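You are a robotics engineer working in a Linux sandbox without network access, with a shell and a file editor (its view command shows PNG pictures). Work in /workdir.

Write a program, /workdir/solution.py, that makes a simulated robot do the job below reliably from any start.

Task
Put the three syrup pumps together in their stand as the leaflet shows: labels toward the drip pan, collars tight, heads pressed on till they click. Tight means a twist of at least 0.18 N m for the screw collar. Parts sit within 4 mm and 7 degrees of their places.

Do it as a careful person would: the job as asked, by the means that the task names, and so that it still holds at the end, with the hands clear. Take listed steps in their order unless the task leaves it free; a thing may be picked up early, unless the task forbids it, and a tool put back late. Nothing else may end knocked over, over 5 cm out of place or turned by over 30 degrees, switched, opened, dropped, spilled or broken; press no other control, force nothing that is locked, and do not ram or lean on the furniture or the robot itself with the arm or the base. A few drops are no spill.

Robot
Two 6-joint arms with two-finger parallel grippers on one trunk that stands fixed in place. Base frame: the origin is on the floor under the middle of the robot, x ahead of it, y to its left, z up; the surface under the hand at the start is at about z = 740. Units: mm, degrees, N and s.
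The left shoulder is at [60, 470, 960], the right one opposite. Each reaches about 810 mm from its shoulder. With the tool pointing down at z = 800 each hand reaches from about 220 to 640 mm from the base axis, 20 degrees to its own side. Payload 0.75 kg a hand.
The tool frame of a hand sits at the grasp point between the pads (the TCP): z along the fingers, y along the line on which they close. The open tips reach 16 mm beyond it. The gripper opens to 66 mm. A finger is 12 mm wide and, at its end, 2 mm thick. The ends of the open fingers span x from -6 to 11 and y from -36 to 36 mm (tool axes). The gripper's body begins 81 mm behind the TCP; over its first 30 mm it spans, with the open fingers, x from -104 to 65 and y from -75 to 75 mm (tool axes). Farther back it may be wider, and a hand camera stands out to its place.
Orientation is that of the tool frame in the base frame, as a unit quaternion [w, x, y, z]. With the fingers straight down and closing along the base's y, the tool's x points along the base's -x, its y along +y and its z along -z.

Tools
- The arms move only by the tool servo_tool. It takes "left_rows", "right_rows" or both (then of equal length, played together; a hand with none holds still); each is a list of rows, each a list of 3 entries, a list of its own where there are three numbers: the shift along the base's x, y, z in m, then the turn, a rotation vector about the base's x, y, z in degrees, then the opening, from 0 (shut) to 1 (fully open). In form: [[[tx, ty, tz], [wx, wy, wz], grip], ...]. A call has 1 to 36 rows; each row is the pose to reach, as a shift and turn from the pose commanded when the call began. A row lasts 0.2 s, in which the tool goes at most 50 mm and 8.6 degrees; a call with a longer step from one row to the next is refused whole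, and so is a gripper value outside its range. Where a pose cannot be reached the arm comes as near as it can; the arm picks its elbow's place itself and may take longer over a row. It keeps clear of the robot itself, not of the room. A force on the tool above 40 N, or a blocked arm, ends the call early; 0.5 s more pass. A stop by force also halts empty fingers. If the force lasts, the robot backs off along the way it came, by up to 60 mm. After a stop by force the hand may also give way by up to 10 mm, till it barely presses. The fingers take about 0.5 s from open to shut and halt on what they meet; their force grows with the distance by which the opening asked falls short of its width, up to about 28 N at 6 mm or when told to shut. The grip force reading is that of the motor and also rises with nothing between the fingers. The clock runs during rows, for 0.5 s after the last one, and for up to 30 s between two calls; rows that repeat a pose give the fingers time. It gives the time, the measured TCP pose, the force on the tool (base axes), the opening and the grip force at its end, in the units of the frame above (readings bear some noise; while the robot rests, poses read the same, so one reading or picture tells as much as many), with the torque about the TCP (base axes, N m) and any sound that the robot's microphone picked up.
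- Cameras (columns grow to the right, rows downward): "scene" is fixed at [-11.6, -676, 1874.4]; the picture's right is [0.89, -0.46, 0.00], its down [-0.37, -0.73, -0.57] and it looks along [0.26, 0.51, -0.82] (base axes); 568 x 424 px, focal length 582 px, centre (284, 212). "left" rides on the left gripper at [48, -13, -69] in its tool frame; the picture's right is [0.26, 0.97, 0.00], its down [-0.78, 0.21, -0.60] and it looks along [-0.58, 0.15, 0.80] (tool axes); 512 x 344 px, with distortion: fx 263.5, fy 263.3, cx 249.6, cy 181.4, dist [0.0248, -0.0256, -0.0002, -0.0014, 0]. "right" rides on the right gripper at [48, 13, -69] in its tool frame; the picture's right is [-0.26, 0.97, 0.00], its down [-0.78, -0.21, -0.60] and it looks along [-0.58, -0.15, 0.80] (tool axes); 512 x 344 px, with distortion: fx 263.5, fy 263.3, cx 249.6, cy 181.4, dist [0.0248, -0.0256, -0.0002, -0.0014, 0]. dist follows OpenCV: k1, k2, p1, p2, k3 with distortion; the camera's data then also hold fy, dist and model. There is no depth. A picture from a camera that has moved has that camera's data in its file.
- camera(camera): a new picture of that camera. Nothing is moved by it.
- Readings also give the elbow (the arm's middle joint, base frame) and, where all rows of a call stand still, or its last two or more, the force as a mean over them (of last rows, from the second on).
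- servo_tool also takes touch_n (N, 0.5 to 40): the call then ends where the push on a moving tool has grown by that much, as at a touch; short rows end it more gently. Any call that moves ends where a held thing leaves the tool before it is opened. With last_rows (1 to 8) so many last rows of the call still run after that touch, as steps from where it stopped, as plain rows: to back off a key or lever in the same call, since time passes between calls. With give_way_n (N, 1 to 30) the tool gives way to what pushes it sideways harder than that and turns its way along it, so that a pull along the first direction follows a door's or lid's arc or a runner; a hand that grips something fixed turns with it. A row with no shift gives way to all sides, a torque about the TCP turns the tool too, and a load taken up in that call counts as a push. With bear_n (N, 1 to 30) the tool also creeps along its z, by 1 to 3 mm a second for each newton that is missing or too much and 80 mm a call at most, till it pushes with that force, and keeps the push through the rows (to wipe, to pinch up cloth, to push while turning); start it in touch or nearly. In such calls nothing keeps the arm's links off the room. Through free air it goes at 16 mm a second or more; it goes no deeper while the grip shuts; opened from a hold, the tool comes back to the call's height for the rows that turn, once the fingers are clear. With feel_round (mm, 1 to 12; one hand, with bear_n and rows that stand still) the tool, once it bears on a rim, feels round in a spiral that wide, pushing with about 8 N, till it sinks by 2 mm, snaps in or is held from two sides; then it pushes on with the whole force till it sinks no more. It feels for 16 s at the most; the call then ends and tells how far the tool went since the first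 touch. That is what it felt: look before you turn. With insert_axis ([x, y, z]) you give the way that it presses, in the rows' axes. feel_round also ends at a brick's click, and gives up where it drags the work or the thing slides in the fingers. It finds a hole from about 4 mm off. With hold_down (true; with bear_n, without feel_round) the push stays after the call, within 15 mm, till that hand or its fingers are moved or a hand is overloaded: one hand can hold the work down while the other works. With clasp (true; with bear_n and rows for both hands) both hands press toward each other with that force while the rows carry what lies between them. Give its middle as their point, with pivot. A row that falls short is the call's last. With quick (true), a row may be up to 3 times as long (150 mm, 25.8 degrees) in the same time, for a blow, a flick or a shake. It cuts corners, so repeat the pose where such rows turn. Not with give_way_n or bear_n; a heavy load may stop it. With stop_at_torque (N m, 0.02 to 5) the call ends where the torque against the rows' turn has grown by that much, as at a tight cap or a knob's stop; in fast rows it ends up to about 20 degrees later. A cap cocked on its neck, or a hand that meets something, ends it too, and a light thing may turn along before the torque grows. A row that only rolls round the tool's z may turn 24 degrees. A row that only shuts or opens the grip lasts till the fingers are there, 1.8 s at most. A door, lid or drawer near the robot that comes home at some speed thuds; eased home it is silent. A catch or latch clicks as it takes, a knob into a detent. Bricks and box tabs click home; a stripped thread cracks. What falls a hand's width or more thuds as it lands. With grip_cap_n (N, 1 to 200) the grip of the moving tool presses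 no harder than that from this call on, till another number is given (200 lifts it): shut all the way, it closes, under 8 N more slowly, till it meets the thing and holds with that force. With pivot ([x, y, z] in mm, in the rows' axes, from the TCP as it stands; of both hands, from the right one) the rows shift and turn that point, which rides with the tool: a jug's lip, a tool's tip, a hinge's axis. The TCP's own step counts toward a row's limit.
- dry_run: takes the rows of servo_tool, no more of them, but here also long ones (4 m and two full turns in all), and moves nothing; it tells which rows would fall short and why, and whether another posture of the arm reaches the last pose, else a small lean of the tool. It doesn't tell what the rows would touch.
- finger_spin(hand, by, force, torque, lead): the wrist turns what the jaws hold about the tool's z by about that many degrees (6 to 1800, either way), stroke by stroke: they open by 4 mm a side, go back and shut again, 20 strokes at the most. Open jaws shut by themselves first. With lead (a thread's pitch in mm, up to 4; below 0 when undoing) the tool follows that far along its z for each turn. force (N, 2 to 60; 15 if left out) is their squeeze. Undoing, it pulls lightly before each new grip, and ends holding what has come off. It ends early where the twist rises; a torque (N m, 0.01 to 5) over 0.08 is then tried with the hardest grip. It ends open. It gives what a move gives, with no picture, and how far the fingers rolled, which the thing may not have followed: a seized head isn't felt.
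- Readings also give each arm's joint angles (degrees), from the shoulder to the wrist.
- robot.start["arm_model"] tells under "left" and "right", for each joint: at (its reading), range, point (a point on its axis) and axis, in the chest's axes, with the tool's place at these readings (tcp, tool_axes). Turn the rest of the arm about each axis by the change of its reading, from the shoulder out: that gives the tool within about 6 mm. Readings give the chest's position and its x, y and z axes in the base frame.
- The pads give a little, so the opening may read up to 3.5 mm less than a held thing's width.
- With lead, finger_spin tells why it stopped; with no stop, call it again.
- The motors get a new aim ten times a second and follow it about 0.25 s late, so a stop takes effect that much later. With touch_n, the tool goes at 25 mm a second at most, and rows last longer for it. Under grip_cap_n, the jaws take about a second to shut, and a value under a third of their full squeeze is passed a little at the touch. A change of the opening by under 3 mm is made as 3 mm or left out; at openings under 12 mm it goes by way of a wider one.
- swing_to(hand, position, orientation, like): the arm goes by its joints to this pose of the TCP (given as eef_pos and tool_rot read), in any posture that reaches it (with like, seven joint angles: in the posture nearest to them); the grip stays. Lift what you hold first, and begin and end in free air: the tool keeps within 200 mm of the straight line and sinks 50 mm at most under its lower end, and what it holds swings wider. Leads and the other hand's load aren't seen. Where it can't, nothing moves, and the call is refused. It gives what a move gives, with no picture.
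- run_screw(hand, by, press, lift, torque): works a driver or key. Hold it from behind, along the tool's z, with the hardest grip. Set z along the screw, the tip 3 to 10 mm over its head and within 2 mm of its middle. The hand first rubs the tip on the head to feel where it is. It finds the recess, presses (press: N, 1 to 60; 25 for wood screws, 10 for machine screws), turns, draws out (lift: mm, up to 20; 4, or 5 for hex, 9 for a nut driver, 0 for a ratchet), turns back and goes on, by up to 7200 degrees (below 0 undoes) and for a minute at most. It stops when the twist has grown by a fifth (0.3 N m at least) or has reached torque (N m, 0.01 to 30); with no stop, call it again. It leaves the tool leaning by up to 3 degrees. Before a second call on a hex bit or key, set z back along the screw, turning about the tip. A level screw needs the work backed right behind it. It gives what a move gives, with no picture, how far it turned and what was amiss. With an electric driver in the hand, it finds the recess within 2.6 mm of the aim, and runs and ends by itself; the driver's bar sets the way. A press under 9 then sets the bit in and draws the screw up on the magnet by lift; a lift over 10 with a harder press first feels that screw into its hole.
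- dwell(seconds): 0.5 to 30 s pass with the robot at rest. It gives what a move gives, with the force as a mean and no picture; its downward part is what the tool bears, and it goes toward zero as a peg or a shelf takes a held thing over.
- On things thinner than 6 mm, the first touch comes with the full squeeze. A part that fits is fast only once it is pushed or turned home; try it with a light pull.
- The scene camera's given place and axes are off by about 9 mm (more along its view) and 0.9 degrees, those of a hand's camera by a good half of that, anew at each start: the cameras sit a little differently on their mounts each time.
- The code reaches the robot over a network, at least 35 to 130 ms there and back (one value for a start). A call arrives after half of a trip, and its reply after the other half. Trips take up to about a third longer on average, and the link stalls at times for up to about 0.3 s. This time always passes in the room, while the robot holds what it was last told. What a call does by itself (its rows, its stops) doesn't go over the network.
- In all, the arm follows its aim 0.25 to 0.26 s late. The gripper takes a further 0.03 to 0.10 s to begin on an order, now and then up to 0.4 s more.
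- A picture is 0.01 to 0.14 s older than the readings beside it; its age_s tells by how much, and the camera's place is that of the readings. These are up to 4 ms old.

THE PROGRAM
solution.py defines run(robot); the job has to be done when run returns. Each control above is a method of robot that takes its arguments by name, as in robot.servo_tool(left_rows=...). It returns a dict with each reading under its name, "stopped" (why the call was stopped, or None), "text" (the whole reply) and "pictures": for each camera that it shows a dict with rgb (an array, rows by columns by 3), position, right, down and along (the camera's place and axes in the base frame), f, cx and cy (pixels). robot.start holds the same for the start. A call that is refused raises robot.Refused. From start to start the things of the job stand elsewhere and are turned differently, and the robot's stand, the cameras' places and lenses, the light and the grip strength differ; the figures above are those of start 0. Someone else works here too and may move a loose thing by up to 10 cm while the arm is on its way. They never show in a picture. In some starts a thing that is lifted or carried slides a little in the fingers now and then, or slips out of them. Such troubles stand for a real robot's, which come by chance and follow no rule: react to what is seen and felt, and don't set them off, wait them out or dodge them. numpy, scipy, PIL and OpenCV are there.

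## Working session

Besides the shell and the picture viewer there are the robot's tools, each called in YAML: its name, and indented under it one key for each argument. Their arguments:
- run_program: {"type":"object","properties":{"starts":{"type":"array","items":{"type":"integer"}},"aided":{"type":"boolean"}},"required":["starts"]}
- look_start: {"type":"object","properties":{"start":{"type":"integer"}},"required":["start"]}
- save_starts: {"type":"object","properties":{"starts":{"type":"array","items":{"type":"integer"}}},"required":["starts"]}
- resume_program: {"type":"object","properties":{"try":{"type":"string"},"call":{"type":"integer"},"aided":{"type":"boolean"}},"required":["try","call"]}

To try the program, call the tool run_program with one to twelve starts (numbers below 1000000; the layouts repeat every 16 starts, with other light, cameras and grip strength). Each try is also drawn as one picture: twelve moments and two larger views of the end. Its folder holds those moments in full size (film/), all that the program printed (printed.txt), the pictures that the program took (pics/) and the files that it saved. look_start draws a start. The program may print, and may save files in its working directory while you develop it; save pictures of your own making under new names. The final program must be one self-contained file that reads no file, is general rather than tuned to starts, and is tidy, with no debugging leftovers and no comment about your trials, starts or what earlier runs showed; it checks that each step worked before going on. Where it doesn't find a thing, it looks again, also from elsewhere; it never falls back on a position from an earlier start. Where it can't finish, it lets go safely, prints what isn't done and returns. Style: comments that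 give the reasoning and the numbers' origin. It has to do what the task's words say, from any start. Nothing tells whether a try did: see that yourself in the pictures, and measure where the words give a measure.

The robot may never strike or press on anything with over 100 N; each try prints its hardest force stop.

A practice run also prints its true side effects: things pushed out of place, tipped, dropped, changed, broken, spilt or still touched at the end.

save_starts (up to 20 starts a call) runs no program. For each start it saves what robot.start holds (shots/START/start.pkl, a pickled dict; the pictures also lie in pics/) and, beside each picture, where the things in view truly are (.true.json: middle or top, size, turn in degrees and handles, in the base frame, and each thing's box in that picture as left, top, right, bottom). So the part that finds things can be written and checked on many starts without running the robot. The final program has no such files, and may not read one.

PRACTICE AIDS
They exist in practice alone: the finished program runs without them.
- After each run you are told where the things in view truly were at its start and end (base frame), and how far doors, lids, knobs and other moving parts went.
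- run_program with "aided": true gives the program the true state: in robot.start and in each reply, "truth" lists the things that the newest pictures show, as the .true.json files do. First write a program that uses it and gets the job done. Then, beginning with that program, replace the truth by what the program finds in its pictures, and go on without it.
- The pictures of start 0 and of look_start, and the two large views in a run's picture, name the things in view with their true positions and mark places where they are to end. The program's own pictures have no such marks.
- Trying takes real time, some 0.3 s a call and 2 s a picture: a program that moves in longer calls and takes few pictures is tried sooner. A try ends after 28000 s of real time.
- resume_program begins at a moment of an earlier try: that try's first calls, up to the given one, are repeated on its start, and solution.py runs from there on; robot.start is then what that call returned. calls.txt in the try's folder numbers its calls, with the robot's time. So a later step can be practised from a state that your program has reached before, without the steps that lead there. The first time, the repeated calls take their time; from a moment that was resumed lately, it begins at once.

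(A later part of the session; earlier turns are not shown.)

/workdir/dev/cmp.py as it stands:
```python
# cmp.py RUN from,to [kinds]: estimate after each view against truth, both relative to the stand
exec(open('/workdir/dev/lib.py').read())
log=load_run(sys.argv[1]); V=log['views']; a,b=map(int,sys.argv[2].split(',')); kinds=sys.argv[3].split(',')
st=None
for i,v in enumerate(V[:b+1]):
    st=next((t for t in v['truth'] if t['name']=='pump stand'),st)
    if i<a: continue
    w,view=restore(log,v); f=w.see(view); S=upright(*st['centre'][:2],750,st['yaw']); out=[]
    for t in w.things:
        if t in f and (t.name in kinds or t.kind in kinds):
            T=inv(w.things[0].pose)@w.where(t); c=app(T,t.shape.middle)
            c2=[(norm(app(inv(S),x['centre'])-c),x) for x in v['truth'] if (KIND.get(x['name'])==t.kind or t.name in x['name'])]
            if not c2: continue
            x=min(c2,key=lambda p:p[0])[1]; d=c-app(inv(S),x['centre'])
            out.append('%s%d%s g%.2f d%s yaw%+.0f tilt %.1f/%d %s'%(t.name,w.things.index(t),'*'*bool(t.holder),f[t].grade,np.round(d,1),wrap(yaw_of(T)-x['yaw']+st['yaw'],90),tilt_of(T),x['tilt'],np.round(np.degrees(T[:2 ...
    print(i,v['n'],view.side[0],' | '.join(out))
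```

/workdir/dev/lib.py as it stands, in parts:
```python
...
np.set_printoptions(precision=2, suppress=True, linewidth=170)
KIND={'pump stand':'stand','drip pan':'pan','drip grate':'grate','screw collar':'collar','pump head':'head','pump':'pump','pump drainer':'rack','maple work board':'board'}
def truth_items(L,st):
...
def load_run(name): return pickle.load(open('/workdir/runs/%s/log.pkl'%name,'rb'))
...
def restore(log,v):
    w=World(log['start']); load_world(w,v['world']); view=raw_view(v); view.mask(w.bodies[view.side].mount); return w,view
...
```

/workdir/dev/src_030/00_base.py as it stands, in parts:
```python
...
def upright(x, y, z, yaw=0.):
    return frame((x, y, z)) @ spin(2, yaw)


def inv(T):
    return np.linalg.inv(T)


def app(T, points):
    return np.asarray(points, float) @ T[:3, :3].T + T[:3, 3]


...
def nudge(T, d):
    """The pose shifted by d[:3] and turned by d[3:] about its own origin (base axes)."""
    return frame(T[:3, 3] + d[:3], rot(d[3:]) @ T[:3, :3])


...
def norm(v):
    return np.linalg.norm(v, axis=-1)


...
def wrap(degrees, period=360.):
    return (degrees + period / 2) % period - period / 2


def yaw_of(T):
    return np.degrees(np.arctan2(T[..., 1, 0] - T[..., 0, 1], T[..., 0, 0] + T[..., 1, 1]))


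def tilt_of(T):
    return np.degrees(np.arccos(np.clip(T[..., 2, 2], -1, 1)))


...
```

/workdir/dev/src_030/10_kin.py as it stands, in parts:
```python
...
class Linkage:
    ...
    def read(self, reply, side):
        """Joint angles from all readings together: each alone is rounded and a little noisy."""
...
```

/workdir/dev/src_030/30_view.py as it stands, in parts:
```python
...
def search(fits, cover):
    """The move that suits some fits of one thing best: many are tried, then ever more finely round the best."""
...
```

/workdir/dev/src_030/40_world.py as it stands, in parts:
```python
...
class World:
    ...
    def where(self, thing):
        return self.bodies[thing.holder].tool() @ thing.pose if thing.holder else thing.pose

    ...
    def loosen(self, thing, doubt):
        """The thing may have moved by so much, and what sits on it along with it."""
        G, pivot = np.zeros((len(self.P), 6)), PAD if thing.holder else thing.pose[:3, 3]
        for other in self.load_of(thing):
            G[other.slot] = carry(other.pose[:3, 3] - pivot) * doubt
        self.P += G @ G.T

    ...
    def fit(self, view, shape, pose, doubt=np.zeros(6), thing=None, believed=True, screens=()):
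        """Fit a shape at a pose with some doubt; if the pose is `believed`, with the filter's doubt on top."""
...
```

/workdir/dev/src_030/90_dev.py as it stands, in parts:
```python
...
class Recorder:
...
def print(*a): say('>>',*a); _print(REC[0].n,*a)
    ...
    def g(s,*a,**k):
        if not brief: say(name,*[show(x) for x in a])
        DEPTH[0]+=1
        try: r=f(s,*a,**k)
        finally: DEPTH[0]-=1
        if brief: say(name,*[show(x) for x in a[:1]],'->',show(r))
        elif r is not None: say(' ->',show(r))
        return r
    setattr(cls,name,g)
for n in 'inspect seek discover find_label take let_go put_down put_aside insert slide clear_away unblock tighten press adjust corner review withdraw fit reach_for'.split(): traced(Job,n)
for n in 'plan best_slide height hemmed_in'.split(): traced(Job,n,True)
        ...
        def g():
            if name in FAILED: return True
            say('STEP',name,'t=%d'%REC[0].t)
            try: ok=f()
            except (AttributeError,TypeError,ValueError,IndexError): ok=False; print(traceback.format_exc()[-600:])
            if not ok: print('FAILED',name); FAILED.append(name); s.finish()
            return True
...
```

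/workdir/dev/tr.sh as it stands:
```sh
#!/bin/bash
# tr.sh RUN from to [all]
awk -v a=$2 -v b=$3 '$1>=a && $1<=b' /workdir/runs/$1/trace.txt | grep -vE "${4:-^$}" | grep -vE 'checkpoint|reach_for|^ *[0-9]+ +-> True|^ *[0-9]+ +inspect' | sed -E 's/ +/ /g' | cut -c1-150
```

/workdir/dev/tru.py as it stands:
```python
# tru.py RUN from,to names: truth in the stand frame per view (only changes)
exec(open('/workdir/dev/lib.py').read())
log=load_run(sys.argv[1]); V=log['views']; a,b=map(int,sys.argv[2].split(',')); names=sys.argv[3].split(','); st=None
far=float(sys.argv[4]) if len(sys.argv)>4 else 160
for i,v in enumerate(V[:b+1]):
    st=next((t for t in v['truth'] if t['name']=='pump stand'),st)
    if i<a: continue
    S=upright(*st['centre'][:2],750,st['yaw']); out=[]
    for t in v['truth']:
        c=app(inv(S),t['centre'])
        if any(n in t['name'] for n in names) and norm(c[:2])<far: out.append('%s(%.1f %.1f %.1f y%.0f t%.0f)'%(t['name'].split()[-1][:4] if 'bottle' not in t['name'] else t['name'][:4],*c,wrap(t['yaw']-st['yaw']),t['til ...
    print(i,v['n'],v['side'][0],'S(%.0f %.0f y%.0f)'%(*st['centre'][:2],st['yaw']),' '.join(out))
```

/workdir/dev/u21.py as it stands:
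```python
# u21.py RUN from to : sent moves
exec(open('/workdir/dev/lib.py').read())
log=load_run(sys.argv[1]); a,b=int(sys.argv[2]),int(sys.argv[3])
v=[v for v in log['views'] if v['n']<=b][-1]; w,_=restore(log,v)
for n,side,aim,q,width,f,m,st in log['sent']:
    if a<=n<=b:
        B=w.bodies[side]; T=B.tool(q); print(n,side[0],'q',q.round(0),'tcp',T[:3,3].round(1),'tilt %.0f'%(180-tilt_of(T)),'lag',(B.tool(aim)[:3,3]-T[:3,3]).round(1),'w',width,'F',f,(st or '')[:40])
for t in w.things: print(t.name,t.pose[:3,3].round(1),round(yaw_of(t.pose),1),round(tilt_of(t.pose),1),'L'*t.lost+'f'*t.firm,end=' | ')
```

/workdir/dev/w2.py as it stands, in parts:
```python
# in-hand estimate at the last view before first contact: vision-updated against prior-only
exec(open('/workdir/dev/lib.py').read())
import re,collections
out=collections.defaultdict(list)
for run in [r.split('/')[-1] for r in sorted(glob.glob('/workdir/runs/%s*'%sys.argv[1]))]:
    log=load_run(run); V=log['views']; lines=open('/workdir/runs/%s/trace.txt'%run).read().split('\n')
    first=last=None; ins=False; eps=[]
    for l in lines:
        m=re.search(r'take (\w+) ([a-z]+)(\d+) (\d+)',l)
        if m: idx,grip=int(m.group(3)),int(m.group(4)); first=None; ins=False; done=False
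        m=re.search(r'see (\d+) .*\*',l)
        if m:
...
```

```bash
cd /workdir/dev; cat > w4.py <<'E'
# for held views before contact: grade at the prior in-hand pose, grade of the wider fit, errors of both
exec(open('/workdir/dev/lib.py').read())
import re,collections
out=[]
for run in [r.split('/')[-1] for r in sorted(glob.glob('/workdir/runs/%s*'%sys.argv[1]))]:
    log=load_run(run); V=log['views']; lines=open('/workdir/runs/%s/trace.txt'%run).read().split('\n')
    eps=[]; cur=None
    for l in lines:
        m=re.search(r'take (\w+) ([a-z]+)(\d+) (\d+)',l)
        if m: cur=[int(m.group(3)),int(m.group(4)),[]]; eps.append(cur)
        m=re.search(r'see (\d+) .*\*',l)
        if m and cur: cur[2].append(int(m.group(1)))
        if ' height ' in l or 'let_go' in l or 'withdraw' in l: cur=None
    for idx,grip,views in eps:
        for b in views:
            st=None
            for v in V[:b+1]: st=next((t for t in v['truth'] if t['name']=='pump stand'),st)
            S=upright(*st['centre'][:2],750,st['yaw']); s0=V[views[0]]['world']
            w,view=restore(log,V[b]); t=w.things[idx]
            if t.holder!=view.side: continue
            t.pose=s0['things'][idx]['pose'].copy(); w.P[t.slot]=0; w.P[:,t.slot]=0; w.P[t.slot,t.slot]=np.diag(np.square([.7,.4,.7,1,1,1]))
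            f1=w.fit(view,t.shape,w.where(t),thing=t); w.loosen(t,t.leeway); f2=w.fit(view,t.shape,w.where(t),thing=t)
            r=[]
            for T in (w.where(t),nudge(w.where(t),f1.move),nudge(w.where(t),f2.move)):
                T=inv(w.things[0].pose)@T; c=app(T,t.shape.middle-[0,0,.5*(t.kind=='bottle')])
                c2=[(norm(app(inv(S),x['centre'])-c),x) for x in V[b]['truth'] if (KIND.get(x['name'])==t.kind or t.name in x['name'])]
                if not c2: break
                x=min(c2,key=lambda p:p[0])[1]; r.append([*(c-app(inv(S),x['centre'])),tilt_of(T)-x['tilt'],wrap(yaw_of(T)-x['yaw']+st['yaw'],90)*(not t.shape.round)])
            if len(r)==3: out.append((run[2:3]+run[-2:],t.name,grip,b,views.index(b),f1.grade,f2.grade,f1.move,f2.move,np.array(r)))
pickle.dump(out,open('/tmp/w4_%s.pkl'%sys.argv[1],'wb'))
E
(python w4.py 029 &  python w4.py 030; wait); cat > w5.py <<'E'
import pickle,numpy as np,sys
np.set_printoptions(precision=1,suppress=True,linewidth=200)
A=sum([pickle.load(open('/tmp/w4_%s.pkl'%r,'rb')) for r in ('029','030')],[])
for k in ('honey','mustard','molasses','pan','grate','pump','collar','head'):
    R=[r for r in A if r[1]==k]; g=np.array([r[5:7] for r in R])
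    print(k,len(R),'grade pct 1,5,25,50',np.round(np.percentile(g[:,0],[1,5,25,50]),2).tolist())
    for r in R:
        if r[6]>r[5]+.08 and r[5]<.92 or r[5]<.7: print('   ',r[0],'g%d v%d #%d'%r[2:5],'%.2f->%.2f'%r[5:7],'prior',r[9][0],'wide',r[9][2],'move',r[8])
E
python w5.py
```

```text
honey 78 grade pct 1,5,25,50 [0.61, 0.91, 1.01, 1.07]
    046 g314 v34 #1 0.59->0.82 prior [ 0.4  1.6  8.3 -0.2  7. ] wide [-1.5 -0.3  1.2  2.4  4.5] move [ 4.4 -3.6 -7.  -2.5 -2.7 -2.5]
    046 g314 v35 #2 0.62->0.83 prior [ 0.4  0.3  6.6 -1.7  7.6] wide [-1.8 -2.  -0.8  1.5  5.8] move [ 4.5 -3.9 -7.4 -2.6 -2.6 -1.8]
mustard 74 grade pct 1,5,25,50 [0.87, 0.93, 1.04, 1.1]
    929 g120 v40 #0 0.83->1.00 prior [ 1.1  0.8 -0.6  0.5 -7.1] wide [ 0.9 -0.6 -0.7  0.7  0.2] move [ 0.1  1.4 -0.1 -0.   0.2  7.3]
    929 g120 v41 #1 0.92->1.14 prior [-0.8 -1.2  0.8 -0.  -7. ] wide [-0.1 -0.9  1.4 -0.2 -0.2] move [-0.6 -0.3  0.7  0.4  0.1  6.8]
    929 g120 v42 #2 0.88->1.14 prior [-1.6 -1.1  0.6  0.3 -6.6] wide [-0.7 -0.4  1.2  0.2  0.3] move [-0.9 -0.6  0.5  0.2  0.1  6.9]
    035 g25 v40 #2 0.92->1.05 prior [0.  1.  0.4 0.3 0.5] wide [-0.5 -0.2  0.2 -0.6  1. ] move [-1.7  1.1 -0.2  0.5  0.8  0.6]
molasses 81 grade pct 1,5,25,50 [0.78, 0.86, 0.97, 1.04]
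    025 g216 v62 #0 0.91->1.04 prior [ 0.9  2.2 -0.3 -0.4  0.7] wide [ 5.5  3.2 -2.   4.5  0.1] move [-4.8  7.2 -1.4  3.9  3.3 -0.6]
    033 g48 v35 #0 0.80->0.89 prior [-1.6 -0.4  0.2  0.4 -0.9] wide [-0.9 -4.  -1.2  3.3 -1.2] move [-2.8  5.3 -1.3  2.7  1.4 -0.3]
    042 g192 v45 #0 0.86->0.99 prior [ 0.8  0.8 -0.6 -0.7  0.1] wide [ 2.6 -2.4 -0.1  4.2 -0.1] move [ 2.5  7.6  0.6  5.4 -1.3 -0.2]
    043 g456 v50 #1 0.78->0.96 prior [-0.6 -0.6 -0.5 -0.2  6.2] wide [-0.6 -0.2 -0.4 -0.2 -0.2] move [-1.  -0.3  0.1 -0.5  0.7 -6.4]
pan 58 grade pct 1,5,25,50 [0.54, 0.56, 0.71, 0.8]
    916 g35 v52 #0 0.61->0.84 prior [-1.1  0.4 -0.2  0.3  0.3] wide [-0.8 -0.4 -3.3  5.8 -0.9] move [ 0.7  1.  -3.1  1.4 -5.9 -1.2]
    917 g35 v86 #1 0.69->0.78 prior [-1.6 -0.  -0.2 -0.2 -0.3] wide [ 0.4  0.5 -3.9  1.8 -2.4] move [-2.9 -1.  -3.7  0.7  7.5 -2.2]
    918 g36 v71 #0 0.68->0.72 prior [-0.1  3.9 -1.1  0.4  0.8] wide [-2.4  4.1 -6.9  2.3  4.4] move [-0.  -2.6 -5.8 -2.2 -1.5  3.6]
    918 g36 v83 #0 0.84->0.92 prior [ 1.1  1.6 -0.4  0.3  0. ] wide [ 0.2  0.8 -3.6  3.9  1.2] move [ 1.4 -0.7 -3.2  1.1 -3.8  1.2]
    919 g49 v58 #0 0.56->0.76 prior [ 0.1  3.3 -0.3 -0.5 -0.7] wide [ 1.5  2.9 -3.3  0.1 -0.6] move [-0.7 -1.5 -3.1 -0.7  0.5  0.1]
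    920 g36 v63 #0 0.54->0.81 prior [-1.1 -0.6 -0.5  0.7 -0.5] wide [-1.  -1.  -0.7  6.  -0.4] move [ 1.5 -0.  -0.1 -0.8 -6.5  0. ]
    920 g36 v64 #1 0.65->0.75 prior [-0.9 -0.5 -0.8 -0.1  0. ] wide [-0.5 -0.8 -1.3  5.1 -0.8] move [ 1.3  0.6 -0.5  0.7 -5.8 -0.8]
    921 g36 v65 #0 0.73->0.97 prior [-1.5 -1.2 -0.7  0.  -0.6] wide [-1.7 -0.7 -5.1  0.9 -0.3] move [-0.4 -0.2 -4.5  0.3 -0.9  0.3]
    924 g41 v58 #0 0.53->0.77 prior [-2.2  0.1 -0.4  0.6 -0.7] wide [-1.9 -0.1 -5.3  3.5  0.5] move [ 1.   0.1 -5.   1.1 -3.9  1.2]
    924 g41 v59 #1 0.77->0.86 prior [-1.8  1.  -0.3  0.5 -0.8] wide [-2.2  1.3 -1.9  1.9 -0.3] move [-0.8 -0.4 -1.6 -3.9  2.1  0.5]
    926 g35 v55 #1 0.67->0.66 prior [ 0.6 -0.8 -1.8  0.3  0.1] wide [ 0.3 -0.3 -2.7  2.3  1.4] move [-0.2  0.1 -0.8  4.  -0.   1.4]
    927 g49 v61 #0 0.80->0.91 prior [ 1.5  2.2 -1.3 -0.5 -0.4] wide [ 1.3  1.8 -3.2  3.4  0. ] move [ 0.6  0.3 -1.8 -0.9 -4.8  0.4]
    929 g42 v55 #0 0.71->0.86 prior [ 0.7 -0.   0.4 -0.6  0.5] wide [ 0.1 -0.6 -3.2  3.2  2. ] move [ 0.9  1.2 -3.6  3.8 -2.2  1.5]
    930 g36 v54 #0 0.55->0.74 prior [ 0.5  0.4 -0.3  0.5 -0.1] wide [ 0.8  0.1 -1.7  5.5 -0.8] move [ 1.2  0.3 -1.3 -0.3 -6.  -0.7]
    930 g36 v55 #1 0.68->0.77 prior [-0.4  0.6  0.3  0.1  0. ] wide [-0.  -0.  -0.7  5.5 -0.5] move [ 1.6  0.8 -0.9  2.2 -6.3 -0.5]
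    025 g36 v69 #0 0.76->0.95 prior [ 1.5  2.8 -0.5  0.5  0.5] wide [ 1.   2.8 -4.7  0.9  0.9] move [ 0.2 -0.6 -4.2 -0.9 -1.   0.4]
    032 g35 v53 #0 0.79->0.88 prior [ 1.1  0.6 -0.2  0.2  0.3] wide [ 1.1  1.5 -4.2  2.9  1.5] move [ 0.  -1.4 -4.  -2.6 -0.8  1.3]
    033 g35 v64 #0 0.84->0.94 prior [-0.3 -0.  -1.1 -0.4  0.5] wide [-0.7  0.2 -0.7  2.7  1.2] move [ 0.5  0.5  0.4  3.1 -0.2  0.7]
    034 g36 v53 #1 0.61->0.71 prior [-0.8  1.   1.1 -0.3 -0.4] wide [-2.5  1.1 -0.5  5.4  2.4] move [ 0.5 -2.6 -1.6 -5.7 -3.8  2.8]
    036 g64 v59 #1 0.79->0.87 prior [-1.1  1.4  0.1 -0.2 -0.2] wide [-1.   1.  -1.9  2.6 -1. ] move [ 1.   0.2 -1.9  1.  -4.  -0.7]
    040 g41 v51 #0 0.73->0.91 prior [-1.2  0.4  0.1  0.4  0.5] wide [-1.7 -0.5 -5.2  4.8  1.8] move [ 0.  -1.6 -5.2 -4.1 -2.   1.3]
    042 g35 v52 #0 0.82->0.96 prior [ 0.9  1.9 -0.4  0.5 -0.5] wide [ 0.6  2.1 -4.6  2.2  0.3] move [ 0.5 -0.4 -4.2 -0.1 -2.6  0.8]
    043 g64 v56 #0 0.60->0.81 prior [-0.8  0.2  0.2  0.4  1.2] wide [-1.5  0.3  0.6  9.1  2.6] move [ 1.1 -1.6  0.5 -5.6 -7.6  1.4]
    043 g64 v57 #1 0.62->0.74 prior [-1.   0.9  0.1 -0.7  0.7] wide [-1.5  0.4  1.2  6.5  1.9] move [ 1.3 -1.4  1.1 -4.7 -5.5  1.2]
    046 g36 v55 #0 0.69->0.82 prior [-1.6  0.6 -0.5  0.4  0.3] wide [-2.5  1.  -4.6  2.   1.3] move [-0.  -1.2 -4.1 -2.  -1.3  1. ]
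    046 g36 v56 #1 0.76->0.91 prior [-2.   0.5  1.6  0.2  0.5] wide [-3.4  0.9  1.6  3.8  3. ] move [ 0.5 -1.6 -0.  -1.1 -3.5  2.5]
grate 109 grade pct 1,5,25,50 [0.5, 0.55, 0.84, 1.02]
    917 g21 v98 #0 0.66->0.98 prior [-0.  -3.5  8.5  5.3 -0.5] wide [-0.3 -0.2  1.7 -0.3 -0.6] move [ 0.6 -1.8 -6.8  5.3  3.1 -0.2]
    917 g21 v99 #1 0.86->1.05 prior [-0.8 -3.8  8.6  6.3  0.2] wide [-0.8  0.6  0.6  0.4  0.3] move [ 0.7 -2.6 -8.2  6.2  2.5  0.1]
    917 g21 v100 #2 0.71->0.89 prior [-0.8 -4.5  8.2  6.6  0.4] wide [ -0.5 -13.5   5.3  17.3  -0.7] move [ -4.    5.8  -2.4 -11.    3.1  -1.4]
    919 g0 v72 #2 0.92->1.05 prior [-0.1  0.7 -1.  -0.6 -1.1] wide [-1.4 -0.4  4.8  4.1 -0.3] move [-1.9  2.1  5.8  2.9  3.9  0.9]
    919 g14 v90 #0 0.50->1.06 prior [-0.2 -2.3  7.2  8.4  0.2] wide [ 0.   0.3 -1.6  1.2 -0.1] move [ 0.4 -0.6 -9.  -0.3  9.  -0.4]
    919 g14 v91 #1 0.60->1.07 prior [-0.9 -2.6  8.1  8.2  0. ] wide [-1.1 -0.1 -0.4 -0.7 -0.3] move [ 0.4 -0.2 -8.7 -0.6  9.  -0.3]
    919 g14 v92 #2 0.59->1.06 prior [-0.3 -2.2  7.5  8.1  0.2] wide [-0.7  0.2 -1.2 -0.7 -0.2] move [ 0.2 -0.  -8.8 -0.7  9.1 -0.4]
    924 g23 v228 #0 0.67->0.83 prior [-0.7  0.2  2.5  7.5 -0.2] wide [-0.8  1.1 -1.3  1.1 -1. ] move [ 0.5 -1.  -4.  -7.8 -2.8 -0.9]
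    924 g23 v229 #1 0.53->0.93 prior [-0.8  0.5  2.6  7.3 -0.2] wide [-1.1  0.6 -0.5 -2.5 -0.2] move [  0.   -2.4  -3.3 -10.3  -1.4  -0. ]
    924 g23 v230 #2 0.49->1.05 prior [-0.4  1.4  3.5  7.2 -0.8] wide [-0.6  1.   0.5 -0.6 -1.1] move [ 0.4 -2.4 -3.2 -7.9 -2.1 -0.5]
    924 g23 v235 #0 0.67->0.88 prior [-0.6 -0.8  3.9  5.9 -1.7] wide [-0.6  1.5 -1.   0.1 -0.5] move [-0.5  0.4 -5.  -7.6  0.3  1.1]
    924 g23 v236 #1 0.67->0.83 prior [-0.7 -0.4  3.7  6.  -2.4] wide [-1.2  1.9 -1.2 -0.8 -1.2] move [-1.   0.4 -5.  -7.2  0.1  1.1]
    924 g23 v237 #2 0.51->0.86 prior [-0.2  0.2  3.4  6.3 -2.4] wide [-0.2  2.2 -1.2  0.4 -1.2] move [-0.6  0.5 -4.7 -5.9  1.1  1.3]
    924 g23 v242 #0 0.71->1.05 prior [-0.9  0.2  4.5  5.  -1.3] wide [-1.4 -0.   0.5  1.2  0.2] move [-0.4 -1.8 -4.  -6.1 -0.2  1.5]
    924 g23 v243 #1 0.65->1.01 prior [-0.7 -0.1  4.3  5.  -1.8] wide [-1.2  0.   0.7 -0.6 -0.1] move [-0.5 -1.4 -3.7 -5.9  0.1  1.6]
    924 g23 v244 #2 0.67->0.93 prior [-0.8  0.3  4.7  5.5 -1.7] wide [-1.2 -0.1  0.6  0.4 -0. ] move [-0.3 -1.9 -4.1 -5.9 -0.   1.7]
    025 g8 v82 #0 0.67->1.04 prior [ 0.7  1.4 -2.8  1.7  0. ] wide [2.1 0.7 3.8 2.5 0.9] move [0.1 2.1 6.6 2.3 0.8 0.7]
    025 g8 v84 #2 0.78->1.05 prior [ 1.4  0.5 -2.2  0.3  0.3] wide [ 0.5 -0.2 -1.4  2.3  0.3] move [ 1.9 -0.7  0.8  0.  -4.3  0. ]
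    034 g1 v65 #1 0.81->1.10 prior [-0.6 -0.1  6.6 -0.2  0.2] wide [1.7 1.3 6.8 3.2 0.6] move [-2.5  2.8  0.2  2.   4.5  0.5]
    035 g14 v65 #0 0.62->1.09 prior [ 0.1 -0.5  3.7  7.   0.4] wide [-0.6  0.4 -0.1 -0.3  0.2] move [-1.1  0.6 -4.   0.2  8.4 -0.2]
    035 g14 v66 #1 0.84->1.07 prior [ 0.7 -0.8  4.   7.8  0.4] wide [ 0.1 -0.2  0.3 -0.4 -0.4] move [-1.5  0.2 -3.9 -1.4  9.1 -0.8]
    035 g14 v67 #2 0.56->1.10 prior [ 0.1 -1.4  4.7  7.7  0.7] wide [-0.3 -0.8  1.2 -0.4  0.5] move [-1.4  0.3 -3.8  0.   8.4 -0.2]
    046 g8 v68 #1 0.81->1.04 prior [ 0.5 -0.8  4.9 -0.3  0.3] wide [-0.5 -0.6  1.   1.2  0.2] move [-0.4 -1.  -3.9  0.5  1.6 -0. ]
    046 g8 v69 #2 0.81->1.01 prior [ 1.  -0.5  5.1 -0.1 -0.4] wide [-0.3 -1.   1.2 -1.9 -0.2] move [ 0.2 -1.2 -3.9  0.4  1.8  0.1]
    046 g15 v193 #0 0.84->1.04 prior [-1.  -0.9  4.   5.2  0.9] wide [-0.3 -0.2  0.7  1.1  0.1] move [ 0.6  1.2 -3.3  2.1 -5.9 -0.7]
    046 g15 v194 #1 0.81->1.00 prior [-0.  -1.3  4.4  3.1  0.8] wide [-0.2 -0.3 -0.1  0.   0.1] move [ 0.3  0.2 -4.5  2.  -5.6 -0.6]
    046 g15 v195 #2 0.64->0.84 prior [-2.2 -2.   5.1  4.2  1.5] wide [-1.1  0.1  4.9 19.1 -0.1] move [-6.1  1.4  0.6  1.9 16.1 -2.2]
    046 g15 v205 #0 0.54->1.04 prior [-0.4 -3.1  5.5  7.7  1. ] wide [-1.1 -0.5 -0.5  0.6  0.7] move [-0.1 -0.5 -6.1  1.9 -9.9 -0.3]
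    046 g15 v206 #1 0.74->1.04 prior [ 0.2 -3.4  5.4  6.6  0.5] wide [-0.5 -0.3 -1.1 -2.5 -0.2] move [ -0.5  -0.1  -6.9   4.5 -10.7  -0.2]
    046 g15 v207 #2 0.53->0.89 prior [ 0.8 -3.   5.8  5.4 -0.5] wide [ 0.5  1.9  1.6 18.4 -3.6] move [-8.4 -0.5 -3.1  0.6 15.2 -4.4]
pump 220 grade pct 1,5,25,50 [0.78, 0.85, 0.99, 1.07]
    917 g556 v113 #0 0.89->0.97 prior [-0.5  0.1 -1.9 -0.7 -0. ] wide [-0.2  0.1 -1.1  2.3 -0. ] move [-2.1 -2.9  0.8 -3.   1.9 -0.8]
    919 g506 v97 #0 0.81->0.93 prior [-0.6  0.4 -1.3  0.6 -0. ] wide [ 0.8  0.8 -1.1  1.8  0. ] move [-0.3 -2.6  0.2 -1.2  0.5  0.8]
    924 g506 v91 #0 0.80->0.88 prior [ 3.2  0.5  0.6 -0.3  0. ] wide [ 1.8 -0.3  0.3  1.2  0. ] move [-2.4 -2.4 -0.3 -1.5  1.3  0.1]
    924 g506 v93 #2 0.90->1.01 prior [ 0.7  1.7 -1.3  0.6  0. ] wide [ 0.1  0.5 -1.3 -0.7  0. ] move [-0.3 -2.5 -0.  -1.3  0.   0.8]
    927 g60 v91 #0 0.48->0.98 prior [ 4.2 -1.4 -1.2 -2.1 -0. ] wide [-0.8  0.1 -1.8 -2.  -0. ] move [ 6.6  0.8 -0.5  0.2  0.1 -3. ]
    927 g60 v92 #1 0.61->1.00 prior [ 1.2 -3.6 -2.  -2.7 -0. ] wide [ 0.1  0.7 -2.4 -2.3 -0. ] move [ 3.6 -4.6 -0.1  0.3 -0.5 -2.7]
    032 g506 v66 #0 0.82->0.98 prior [-0.2 -0.2  0.7 -0.1 -0. ] wide [-2.1 -0.3  2.3  3.2  0. ] move [ 5.   0.3  1.7  0.2 -3.3  2.3]
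    033 g531 v77 #0 0.83->1.01 prior [ 1.3 -1.1 -0.5 -0.7  0. ] wide [-1.  -0.7 -0.7  0.9  0. ] move [ 3.8 -0.3 -0.3 -0.7 -1.5  2.1]
    033 g531 v79 #2 0.79->0.88 prior [ 1.7 -0.8  0.4  0.9 -0. ] wide [ 0.3  0.1 -1.   1.5  0. ] move [ 0.3 -2.2 -1.3 -1.9  1.3  0.8]
    040 g555 v65 #1 0.92->1.06 prior [-1.2  1.7 -2.2  1.  -0. ] wide [-0.6  0.9 -1.   1.3 -0. ] move [ 2.1 -1.1  1.2 -0.4 -1.5  1.5]
collar 224 grade pct 1,5,25,50 [0.85, 0.91, 1.02, 1.07]
    921 g433 v111 #0 0.86->0.97 prior [-1.7  2.9 -1.2  0.3  0. ] wide [-2.2  3.8  0.3  1.6  0. ] move [-0.6 -0.6  1.5 -0.2 -1.9  0.9]
    035 g480 v116 #0 0.87->0.95 prior [-0.7  1.6 -0.5  0.1  0. ] wide [-0.2  1.4  0.4  2.2  0. ] move [-0.  -0.5  0.9 -0.2 -2.1 -0.1]
head 243 grade pct 1,5,25,50 [0.55, 0.81, 0.93, 0.98]
    918 g820 v179 #0 0.67->1.01 prior [ 0.7 -4.1 -1.  -0.9 -1.4] wide [ 0.2 -2.2  0.   0.5 -1.4] move [-1.  -0.5  2.8  0.  -5.2  0. ]
    918 g820 v180 #1 0.76->0.97 prior [-1.8 -3.3 -0.9  4.  -1.1] wide [-0.5 -2.  -0.2 -0.7 -1.4] move [-0.7  0.2  2.7 -5.2 -3.1 -0.3]
    919 g198 v189 #1 0.81->0.90 prior [-0.  -0.1 -0.7 -1.1  0.3] wide [ 0.3  0.1  2.2 -1.1  0.3] move [-0.2 -0.6  2.2 -1.4  2.  -0. ]
    923 g0 v162 #2 0.83->0.92 prior [ 1.5  0.5 -0.8  0.2  0.7] wide [-0.5  0.5  0.2 -6.6 -5.6] move [ 0.5 -1.   0.1 -6.2 -2.9 -6.2]
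    924 g312 v145 #0 0.83->1.01 prior [-2.1  0.5 -0.1  0.3 -0.3] wide [-2.2  0.2 -0.4  2.  -0.2] move [-0.3  0.   0.3  1.6  0.7  0.2]
    924 g312 v146 #1 0.84->0.95 prior [-1.6  0.5 -0.5 -0.4 -1.2] wide [-0.6  0.8 -1.4 -0.  -1. ] move [ 0.4  0.4 -0.2 -0.   2.3  0.2]
    926 g266 v131 #0 0.82->0.90 prior [ 0.9  1.2 -0.6  0.3 -0.4] wide [ 0.6  0.8  1.   2.8 -0.2] move [ 0.  -0.2  0.8 -1.2  2.4  0.2]
    927 g192 v174 #1 0.89->1.02 prior [ 0.4 -0.5 -1.   0.7 -0.5] wide [-1.1 -1.9 -5.1 10.5 -0.8] move [ -0.3   0.2  -0.7 -11.    1.2  -0.1]
    927 g10 v196 #2 0.89->0.97 prior [ 0.3  0.9 -0.2 -0.3  0.1] wide [ 0.2 -0.9 -5.5  3.3  0.1] move [-0.8  0.1 -3.  -6.5 -2.6 -0. ]
    930 g605 v161 #0 0.36->0.59 prior [  1.4   4.4  -1.  -14.5 -34.6] wide [ -4.1  -3.3  -2.1 -17.2 -27.6] move [ 6.6 -4.2 -0.7  1.  -3.7  4.5]
    930 g605 v162 #1 0.42->0.71 prior [  0.1   0.   -5.1 -13.4  -5.4] wide [ 1.3  0.3  3.9 -8.5 -7. ] move [-0.9  2.7  9.4  5.4  2.1 -1.7]
    930 g605 v163 #2 0.46->0.72 prior [  0.2  -0.7  -5.2 -14.1  -5.3] wide [  1.9  -0.8   3.8 -12.9  -3.4] move [ 0.4  0.8  8.2 -1.  -2.6  2. ]
    022 g321 v156 #1 0.81->0.91 prior [ -2.7  -0.6   0.7   1.6 -12. ] wide [ -3.7   0.4  -2.4   3.9 -13.2] move [ 0.7  0.  -3.7 -3.1  1.4 -1. ]
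    022 g321 v157 #2 0.81->0.89 prior [ -4.2  -2.    1.3   1.4 -11.7] wide [ -5.6  -1.5  -3.    2.2 -13.2] move [ 0.6  0.5 -4.3 -2.4 -0.1 -1.4]
    022 g321 v158 #3 0.82->0.93 prior [ -5.3  -2.1   1.    1.5 -12.5] wide [ -6.9  -1.2  -2.    4.1 -14.6] move [ 0.5  0.3 -3.4 -3.4  1.4 -1.9]
    032 g145 v155 #1 0.84->1.03 prior [-2.7 -0.8  3.4 -2.1 -5.6] wide [-0.4 -0.9  0.5 -1.1  0.8] move [ 0.  -0.1 -2.3 -1.6 -0.4  6.3]
    032 g145 v156 #2 0.77->1.00 prior [-1.   0.1  4.6  1.  -5.6] wide [ 0.9 -0.6  1.7 -0.1  0.6] move [ 0.4  0.2 -2.3 -1.6 -0.4  6.3]
    034 g722 v152 #0 0.76->1.02 prior [-0.7 -1.2  0.3  0.3  0.9] wide [-1.3 -1.9  2.6 15.1  2.5] move [-3.  -0.3 -2.6 -1.  15.3  1.6]
    034 g240 v160 #2 0.74->0.88 prior [-3.   0.9 -0.3 -0.2 -6.4] wide [-0.7 -2.5 -2.6  5.   0.9] move [ 3.2  0.7 -2.   5.4  0.2  7.3]
    036 g152 v141 #2 0.80->0.94 prior [-2.4  1.3  1.1 -0.6 -4.1] wide [-0.2  1.5 -1.9  3.9 -3.1] move [ 0.8  2.6 -3.6  3.8 -2.7  1. ]
    043 g316 v131 #0 0.91->1.01 prior [-1.2 -2.7 -0.2  0.1  0.8] wide [-1.9 -4.   1.3  3.7 -1.9] move [-0.2 -0.2  0.5  2.8  2.6 -2.8]
```

```bash
cd /workdir/dev; ./tr.sh 030_start35 205 260 | head -30; python cmp.py 030_start35 62,67 grate | cut -c1-150; python u21.py 030_start35 212 240 | cut -c1-150 | head -30;  ./tr.sh 030_start35 686 712 | head -30; python tru.py 030_start35 0,170 head 600 | tail -3
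```

```text
 206 see 60 l stan0:0.93 pan3:0.65? grat4*:1.02 hone5:1.08 must6:1.02
 209 height grate4 -> 6.19
 210 height grate4 -> 1.32
 210 let_go left pan3 <0 0 4 y180 t0>
 215 see 61 l pan3:1.13 hone5:1.10 must6:1.10
 217 see 62 l stan0:1.03 pan3:1.13
 217 measure grate4 [0.91 0.84] True [ 0.1 0.6 4. 1.1 -4.5 1.1] 
 217 misfit grate4 [0.61 3.94 4.6 1.1 ]
 217 plan grate4 -> [0.89 left 14 1]
 217 take left grate4 14
 219 see 63 l stan0:1.00 pan3:0.96 grat4:0.98 hone5:1.11 must6:0.95 mola7:1.15
 221 see 64 l stan0:1.00 pan3:0.72 grat4:0.98 hone5:1.10 must6:0.93
 228 see 65 l stan0:1.02 pan3:0.86 grat4*:1.08 must6:1.00
 228 insert left pan3 <0 0 4 y180 t0>
 230 see 66 l stan0:1.04 pan3:0.80 grat4*:1.08 must6:0.91
 232 see 67 l stan0:0.96 pan3:0.96 grat4*:1.09 hone5:1.17 must6:0.93
 234 height grate4 -> 8.24
 235 height grate4 -> 0.89
 235 let_go left pan3 <0 0 4 y180 t0>
 240 see 68 l stan0:1.01 pan3:1.13 hone5:1.15 must6:1.01 mola7:1.07
 242 see 69 l stan0:0.92 pan3:1.13 hone5:1.06 must6:1.16
 242 measure grate4 [1.] True [-0. 0.7 0.1 -0.6 -0.3 0.7] 
 242 tie grate4 [0.73 0.1 0.62 0.67] 
 242 STEP honey pump t=533
 242 fit pump honey5 [12]
 242 plan pump14 -> [2.59 right 506 7]
 242 take right pump14 506
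 245 see 70 r rack2:1.16 pump11:1.08 pump14:1.13
 247 see 71 r rack2:1.20 pump11:1.17 pump14:1.19
 256 see 72 r rack2:1.18 pump11:0.56? pump14*:0.96
62 217 l grate4 g1.08 d[-0.2 -1.3  0.4] yaw+1 tilt 0.3/0 [ 0.2 -0.2]
63 219 l grate4 g0.98 d[ 0.5 -0.8  4.6] yaw+1 tilt 7.8/0 [ 1.  -7.7]
64 221 l grate4 g0.98 d[ 0.6 -0.9  4.4] yaw+1 tilt 8.1/0 [ 1.1 -8. ]
65 228 l grate4* g1.08 d[ 0.6  0.4 -0.9] yaw+0 tilt 1.9/1 [-0.3  1.8]
66 230 l grate4* g1.08 d[ 1.   0.1 -0.3] yaw-0 tilt 0.3/2 [-0.3 -0.1]
67 232 l grate4* g1.09 d[ 0.7 -0.4  0.2] yaw+1 tilt 0.6/2 [0.5 0.4]
212 l q [-66.  48.  66.   2.  64.  34.] tcp [290.1 -17.8 795. ] tilt 2 lag [ 1.3 -6.6 15.3] w 24.8 F [-0.3, 0.0, -0.2] 
213 l q [-66.  44.  64.   2.  70.  33.] tcp [289.8 -17.9 840.7] tilt 2 lag [ 1.8 -7.6 23.7] w 24.8 F [-1.4, 2.2, -3.1] 
214 l q [-64.  35.  71.  -0.  74.  29.] tcp [282.8  14.1 889.2] tilt 0 lag [ 1.6 -1.3 17.4] w 65.9 F [3.9, -9.7, 0.2] 
216 l q [-80.  39.  71.  22.  74. -55.] tcp [223.9 -14.9 867.7] tilt 21 lag [-2.  -5.7 10.5] w 65.9 F [-1.3, 9.1, 0.4] 
218 l q [-67.  44.  64.   5.  71. -58.] tcp [289.8 -15.1 841.7] tilt 5 lag [ 4.  -3.4 10. ] w 65.9 F [-1.5, 5.5, 1.1] 
220 l q [-67.  45.  68.   8.  64. -60.] tcp [293.  -15.6 818.6] tilt 8 lag [-2.3 -2.5  7.9] w 44.1 F [1.7, -2.5, 0.2] 
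222 l q [-67.  45.  70.   8.  61. -61.] tcp [291.  -14.9 803.7] tilt 8 lag [-1.3 -2.8  6.9] w 44.1 F [0.8, -2.7, 1.7] 
223 l q [-68.  46.  70.   9.  61. -62.] tcp [289.9 -13.9 797.2] tilt 8 lag [-0.2 -3.2  6.9] w 44.1 F [1.8, -2.1, 1.7] 
224 l q [-67.  46.  69.   8.  61. -61.] tcp [290.6 -13.7 796.7] tilt 8 lag [-0.3 -3.7  7.3] w 44.1 F [-0.4, -0.4, 2.0] 
225 l q [-67.  46.  69.   8.  61. -61.] tcp [290.6 -13.7 796.7] tilt 8 lag [ 2.3 -5.5 15.6] w 44.1 F [2.1, -5.1, -2.5] 
226 l q [-67.  46.  69.   8.  62. -61.] tcp [290.6 -13.  796.7] tilt 8 lag [ 2.3 -6.2 15.6] w 26.9 F [0.9, 0.2, -0.1] 
227 l q [-67.  43.  67.   8.  68. -61.] tcp [290.  -12.2 840. ] tilt 8 lag [ 2.9 -7.3 25.8] w 26.9 F [0.7, -0.7, -4.5] 
229 l q [-68.  43.  68.  10.  66. -61.] tcp [291.2 -14.6 835.4] tilt 10 lag [-2.6 -1.9  5.8] w 26.9 F [0.9, 0.5, 1.1] 
231 l q [-68.  44.  69.  10.  65. -62.] tcp [289.8 -10.4 819. ] tilt 9 lag [-2.3 -4.8  8. ] w 26.9 F [-0.2, 2.8, 1.3] 
233 l q [-68.  44.  69.  11.  64. -62.] tcp [289.3 -14.  816.6] tilt 10 lag [-2.  -2.7  6.5] w 26.9 F [1.9, -2.2, 1.7] 
234 l q [-68.  45.  70.  11.  62. -63.] tcp [288.6 -12.4 805.3] tilt 10 lag [ 1.9 -2.4  6.4] w 26.9 F [0.0, 2.1, 2.6] 
235 l q [-68.  46.  70.  10.  61. -63.] tcp [289.3 -14.1 797.9] tilt 10 lag [ 2.4 -3.5  5.3] w 26.9 F [-3.9, 7.7, 4.0] 
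236 l q [-68.  46.  70.  10.  61. -64.] tcp [289.4 -14.1 797.9] tilt 10 lag [ 0.8 -5.4 15.1] w 26.9 F [2.0, -2.2, -0.5] 
237 l q [-68.  46.  70.  10.  61. -64.] tcp [288.3 -13.6 797.8] tilt 9 lag [ 1.8 -5.9 15.2] w 40.9 F [3.8, -5.4, -0.6] 
238 l q [-68.  42.  68.  10.  68. -63.] tcp [287.3 -12.7 843.5] tilt 9 lag [ 1.9 -7.3 22.8] w 40.9 F [-0.6, 1.1, -2.0] 
239 l q [-68.  39.  64.   0.  76. -50.] tcp [260.2 -14.4 888.9] tilt 0 lag [ 3.7 -2.9 21.6] w 65.9 F [0.7, -3.0, -2.2] 
stand [326.7 -18.7 750.2] -98.0 0.1 f | board [421.4  16.7 749.6] 0.0 0.0  | rack [ 512.5 -249.4  750. ] 90.2 0.3 f | pan [290.9 -13.4 758.7] 82.3 0.1
 689 height head10 -> 6.14
 689 press right pump11 <0 0 98 y1 t0>
 689 height head10 -> 6.14
 691 !! ['heard: snap'] None
 691 let_go right pump11 <0 0 98 y1 t0>
 696 see 140 r pump8:1.12 mola7:0.76 head13:1.02 coll9:0.99 coll12:1.08 coll15:0.97
 698 see 141 r coll9:1.09
 698 measure head10 [0.78 0.77] True [ 1.2 0.6 -2.2 1.3 1.5 -0.2] 
 698 tie head10 [1.31 2.18 1.97 0.21] 
 698 STEP molasses head t=1439
 698 fit head pump8 [<0 0 98 y1 t0>]
 698 plan head16 -> [inf left 0 0]
 698 >> trying again: the head seems out of reach
 698 withdraw
 703 see 142 r 
 705 see 143 r head16:0.43?
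 705 measure stand0 [0.9 0.89] True [ 0.5 0. -0.1 -0. -0.1 -0.2] firm
 707 see 144 r 
 709 see 145 r 
 709 measure head16 [0.65 0.81] True [ 1.5 3.5 -3.5 -24.4 0.6 2. ] 
 709 plan head16 -> [inf left 0 0]
 709 unblock head16 [<345 -100 870 y-98 t0>] 30.40
 709 >> trying again: the head is out of reach
 709 withdraw
168 791 r S(328 -20 y-99) head(0.3 11.2 130.0 y0 t1) head(-78.5 9.8 130.0 y-1 t2) head(359.2 33.6 2.0 y-70 t1)
169 793 r S(328 -20 y-99) head(0.3 11.2 130.0 y0 t1) head(-78.5 9.8 130.0 y-1 t2) head(359.2 33.6 2.0 y-70 t1)
170 795 r S(328 -20 y-99) head(0.3 11.2 130.0 y0 t1) head(-78.5 9.8 130.0 y-1 t2) head(359.2 33.6 2.0 y-70 t1)
```

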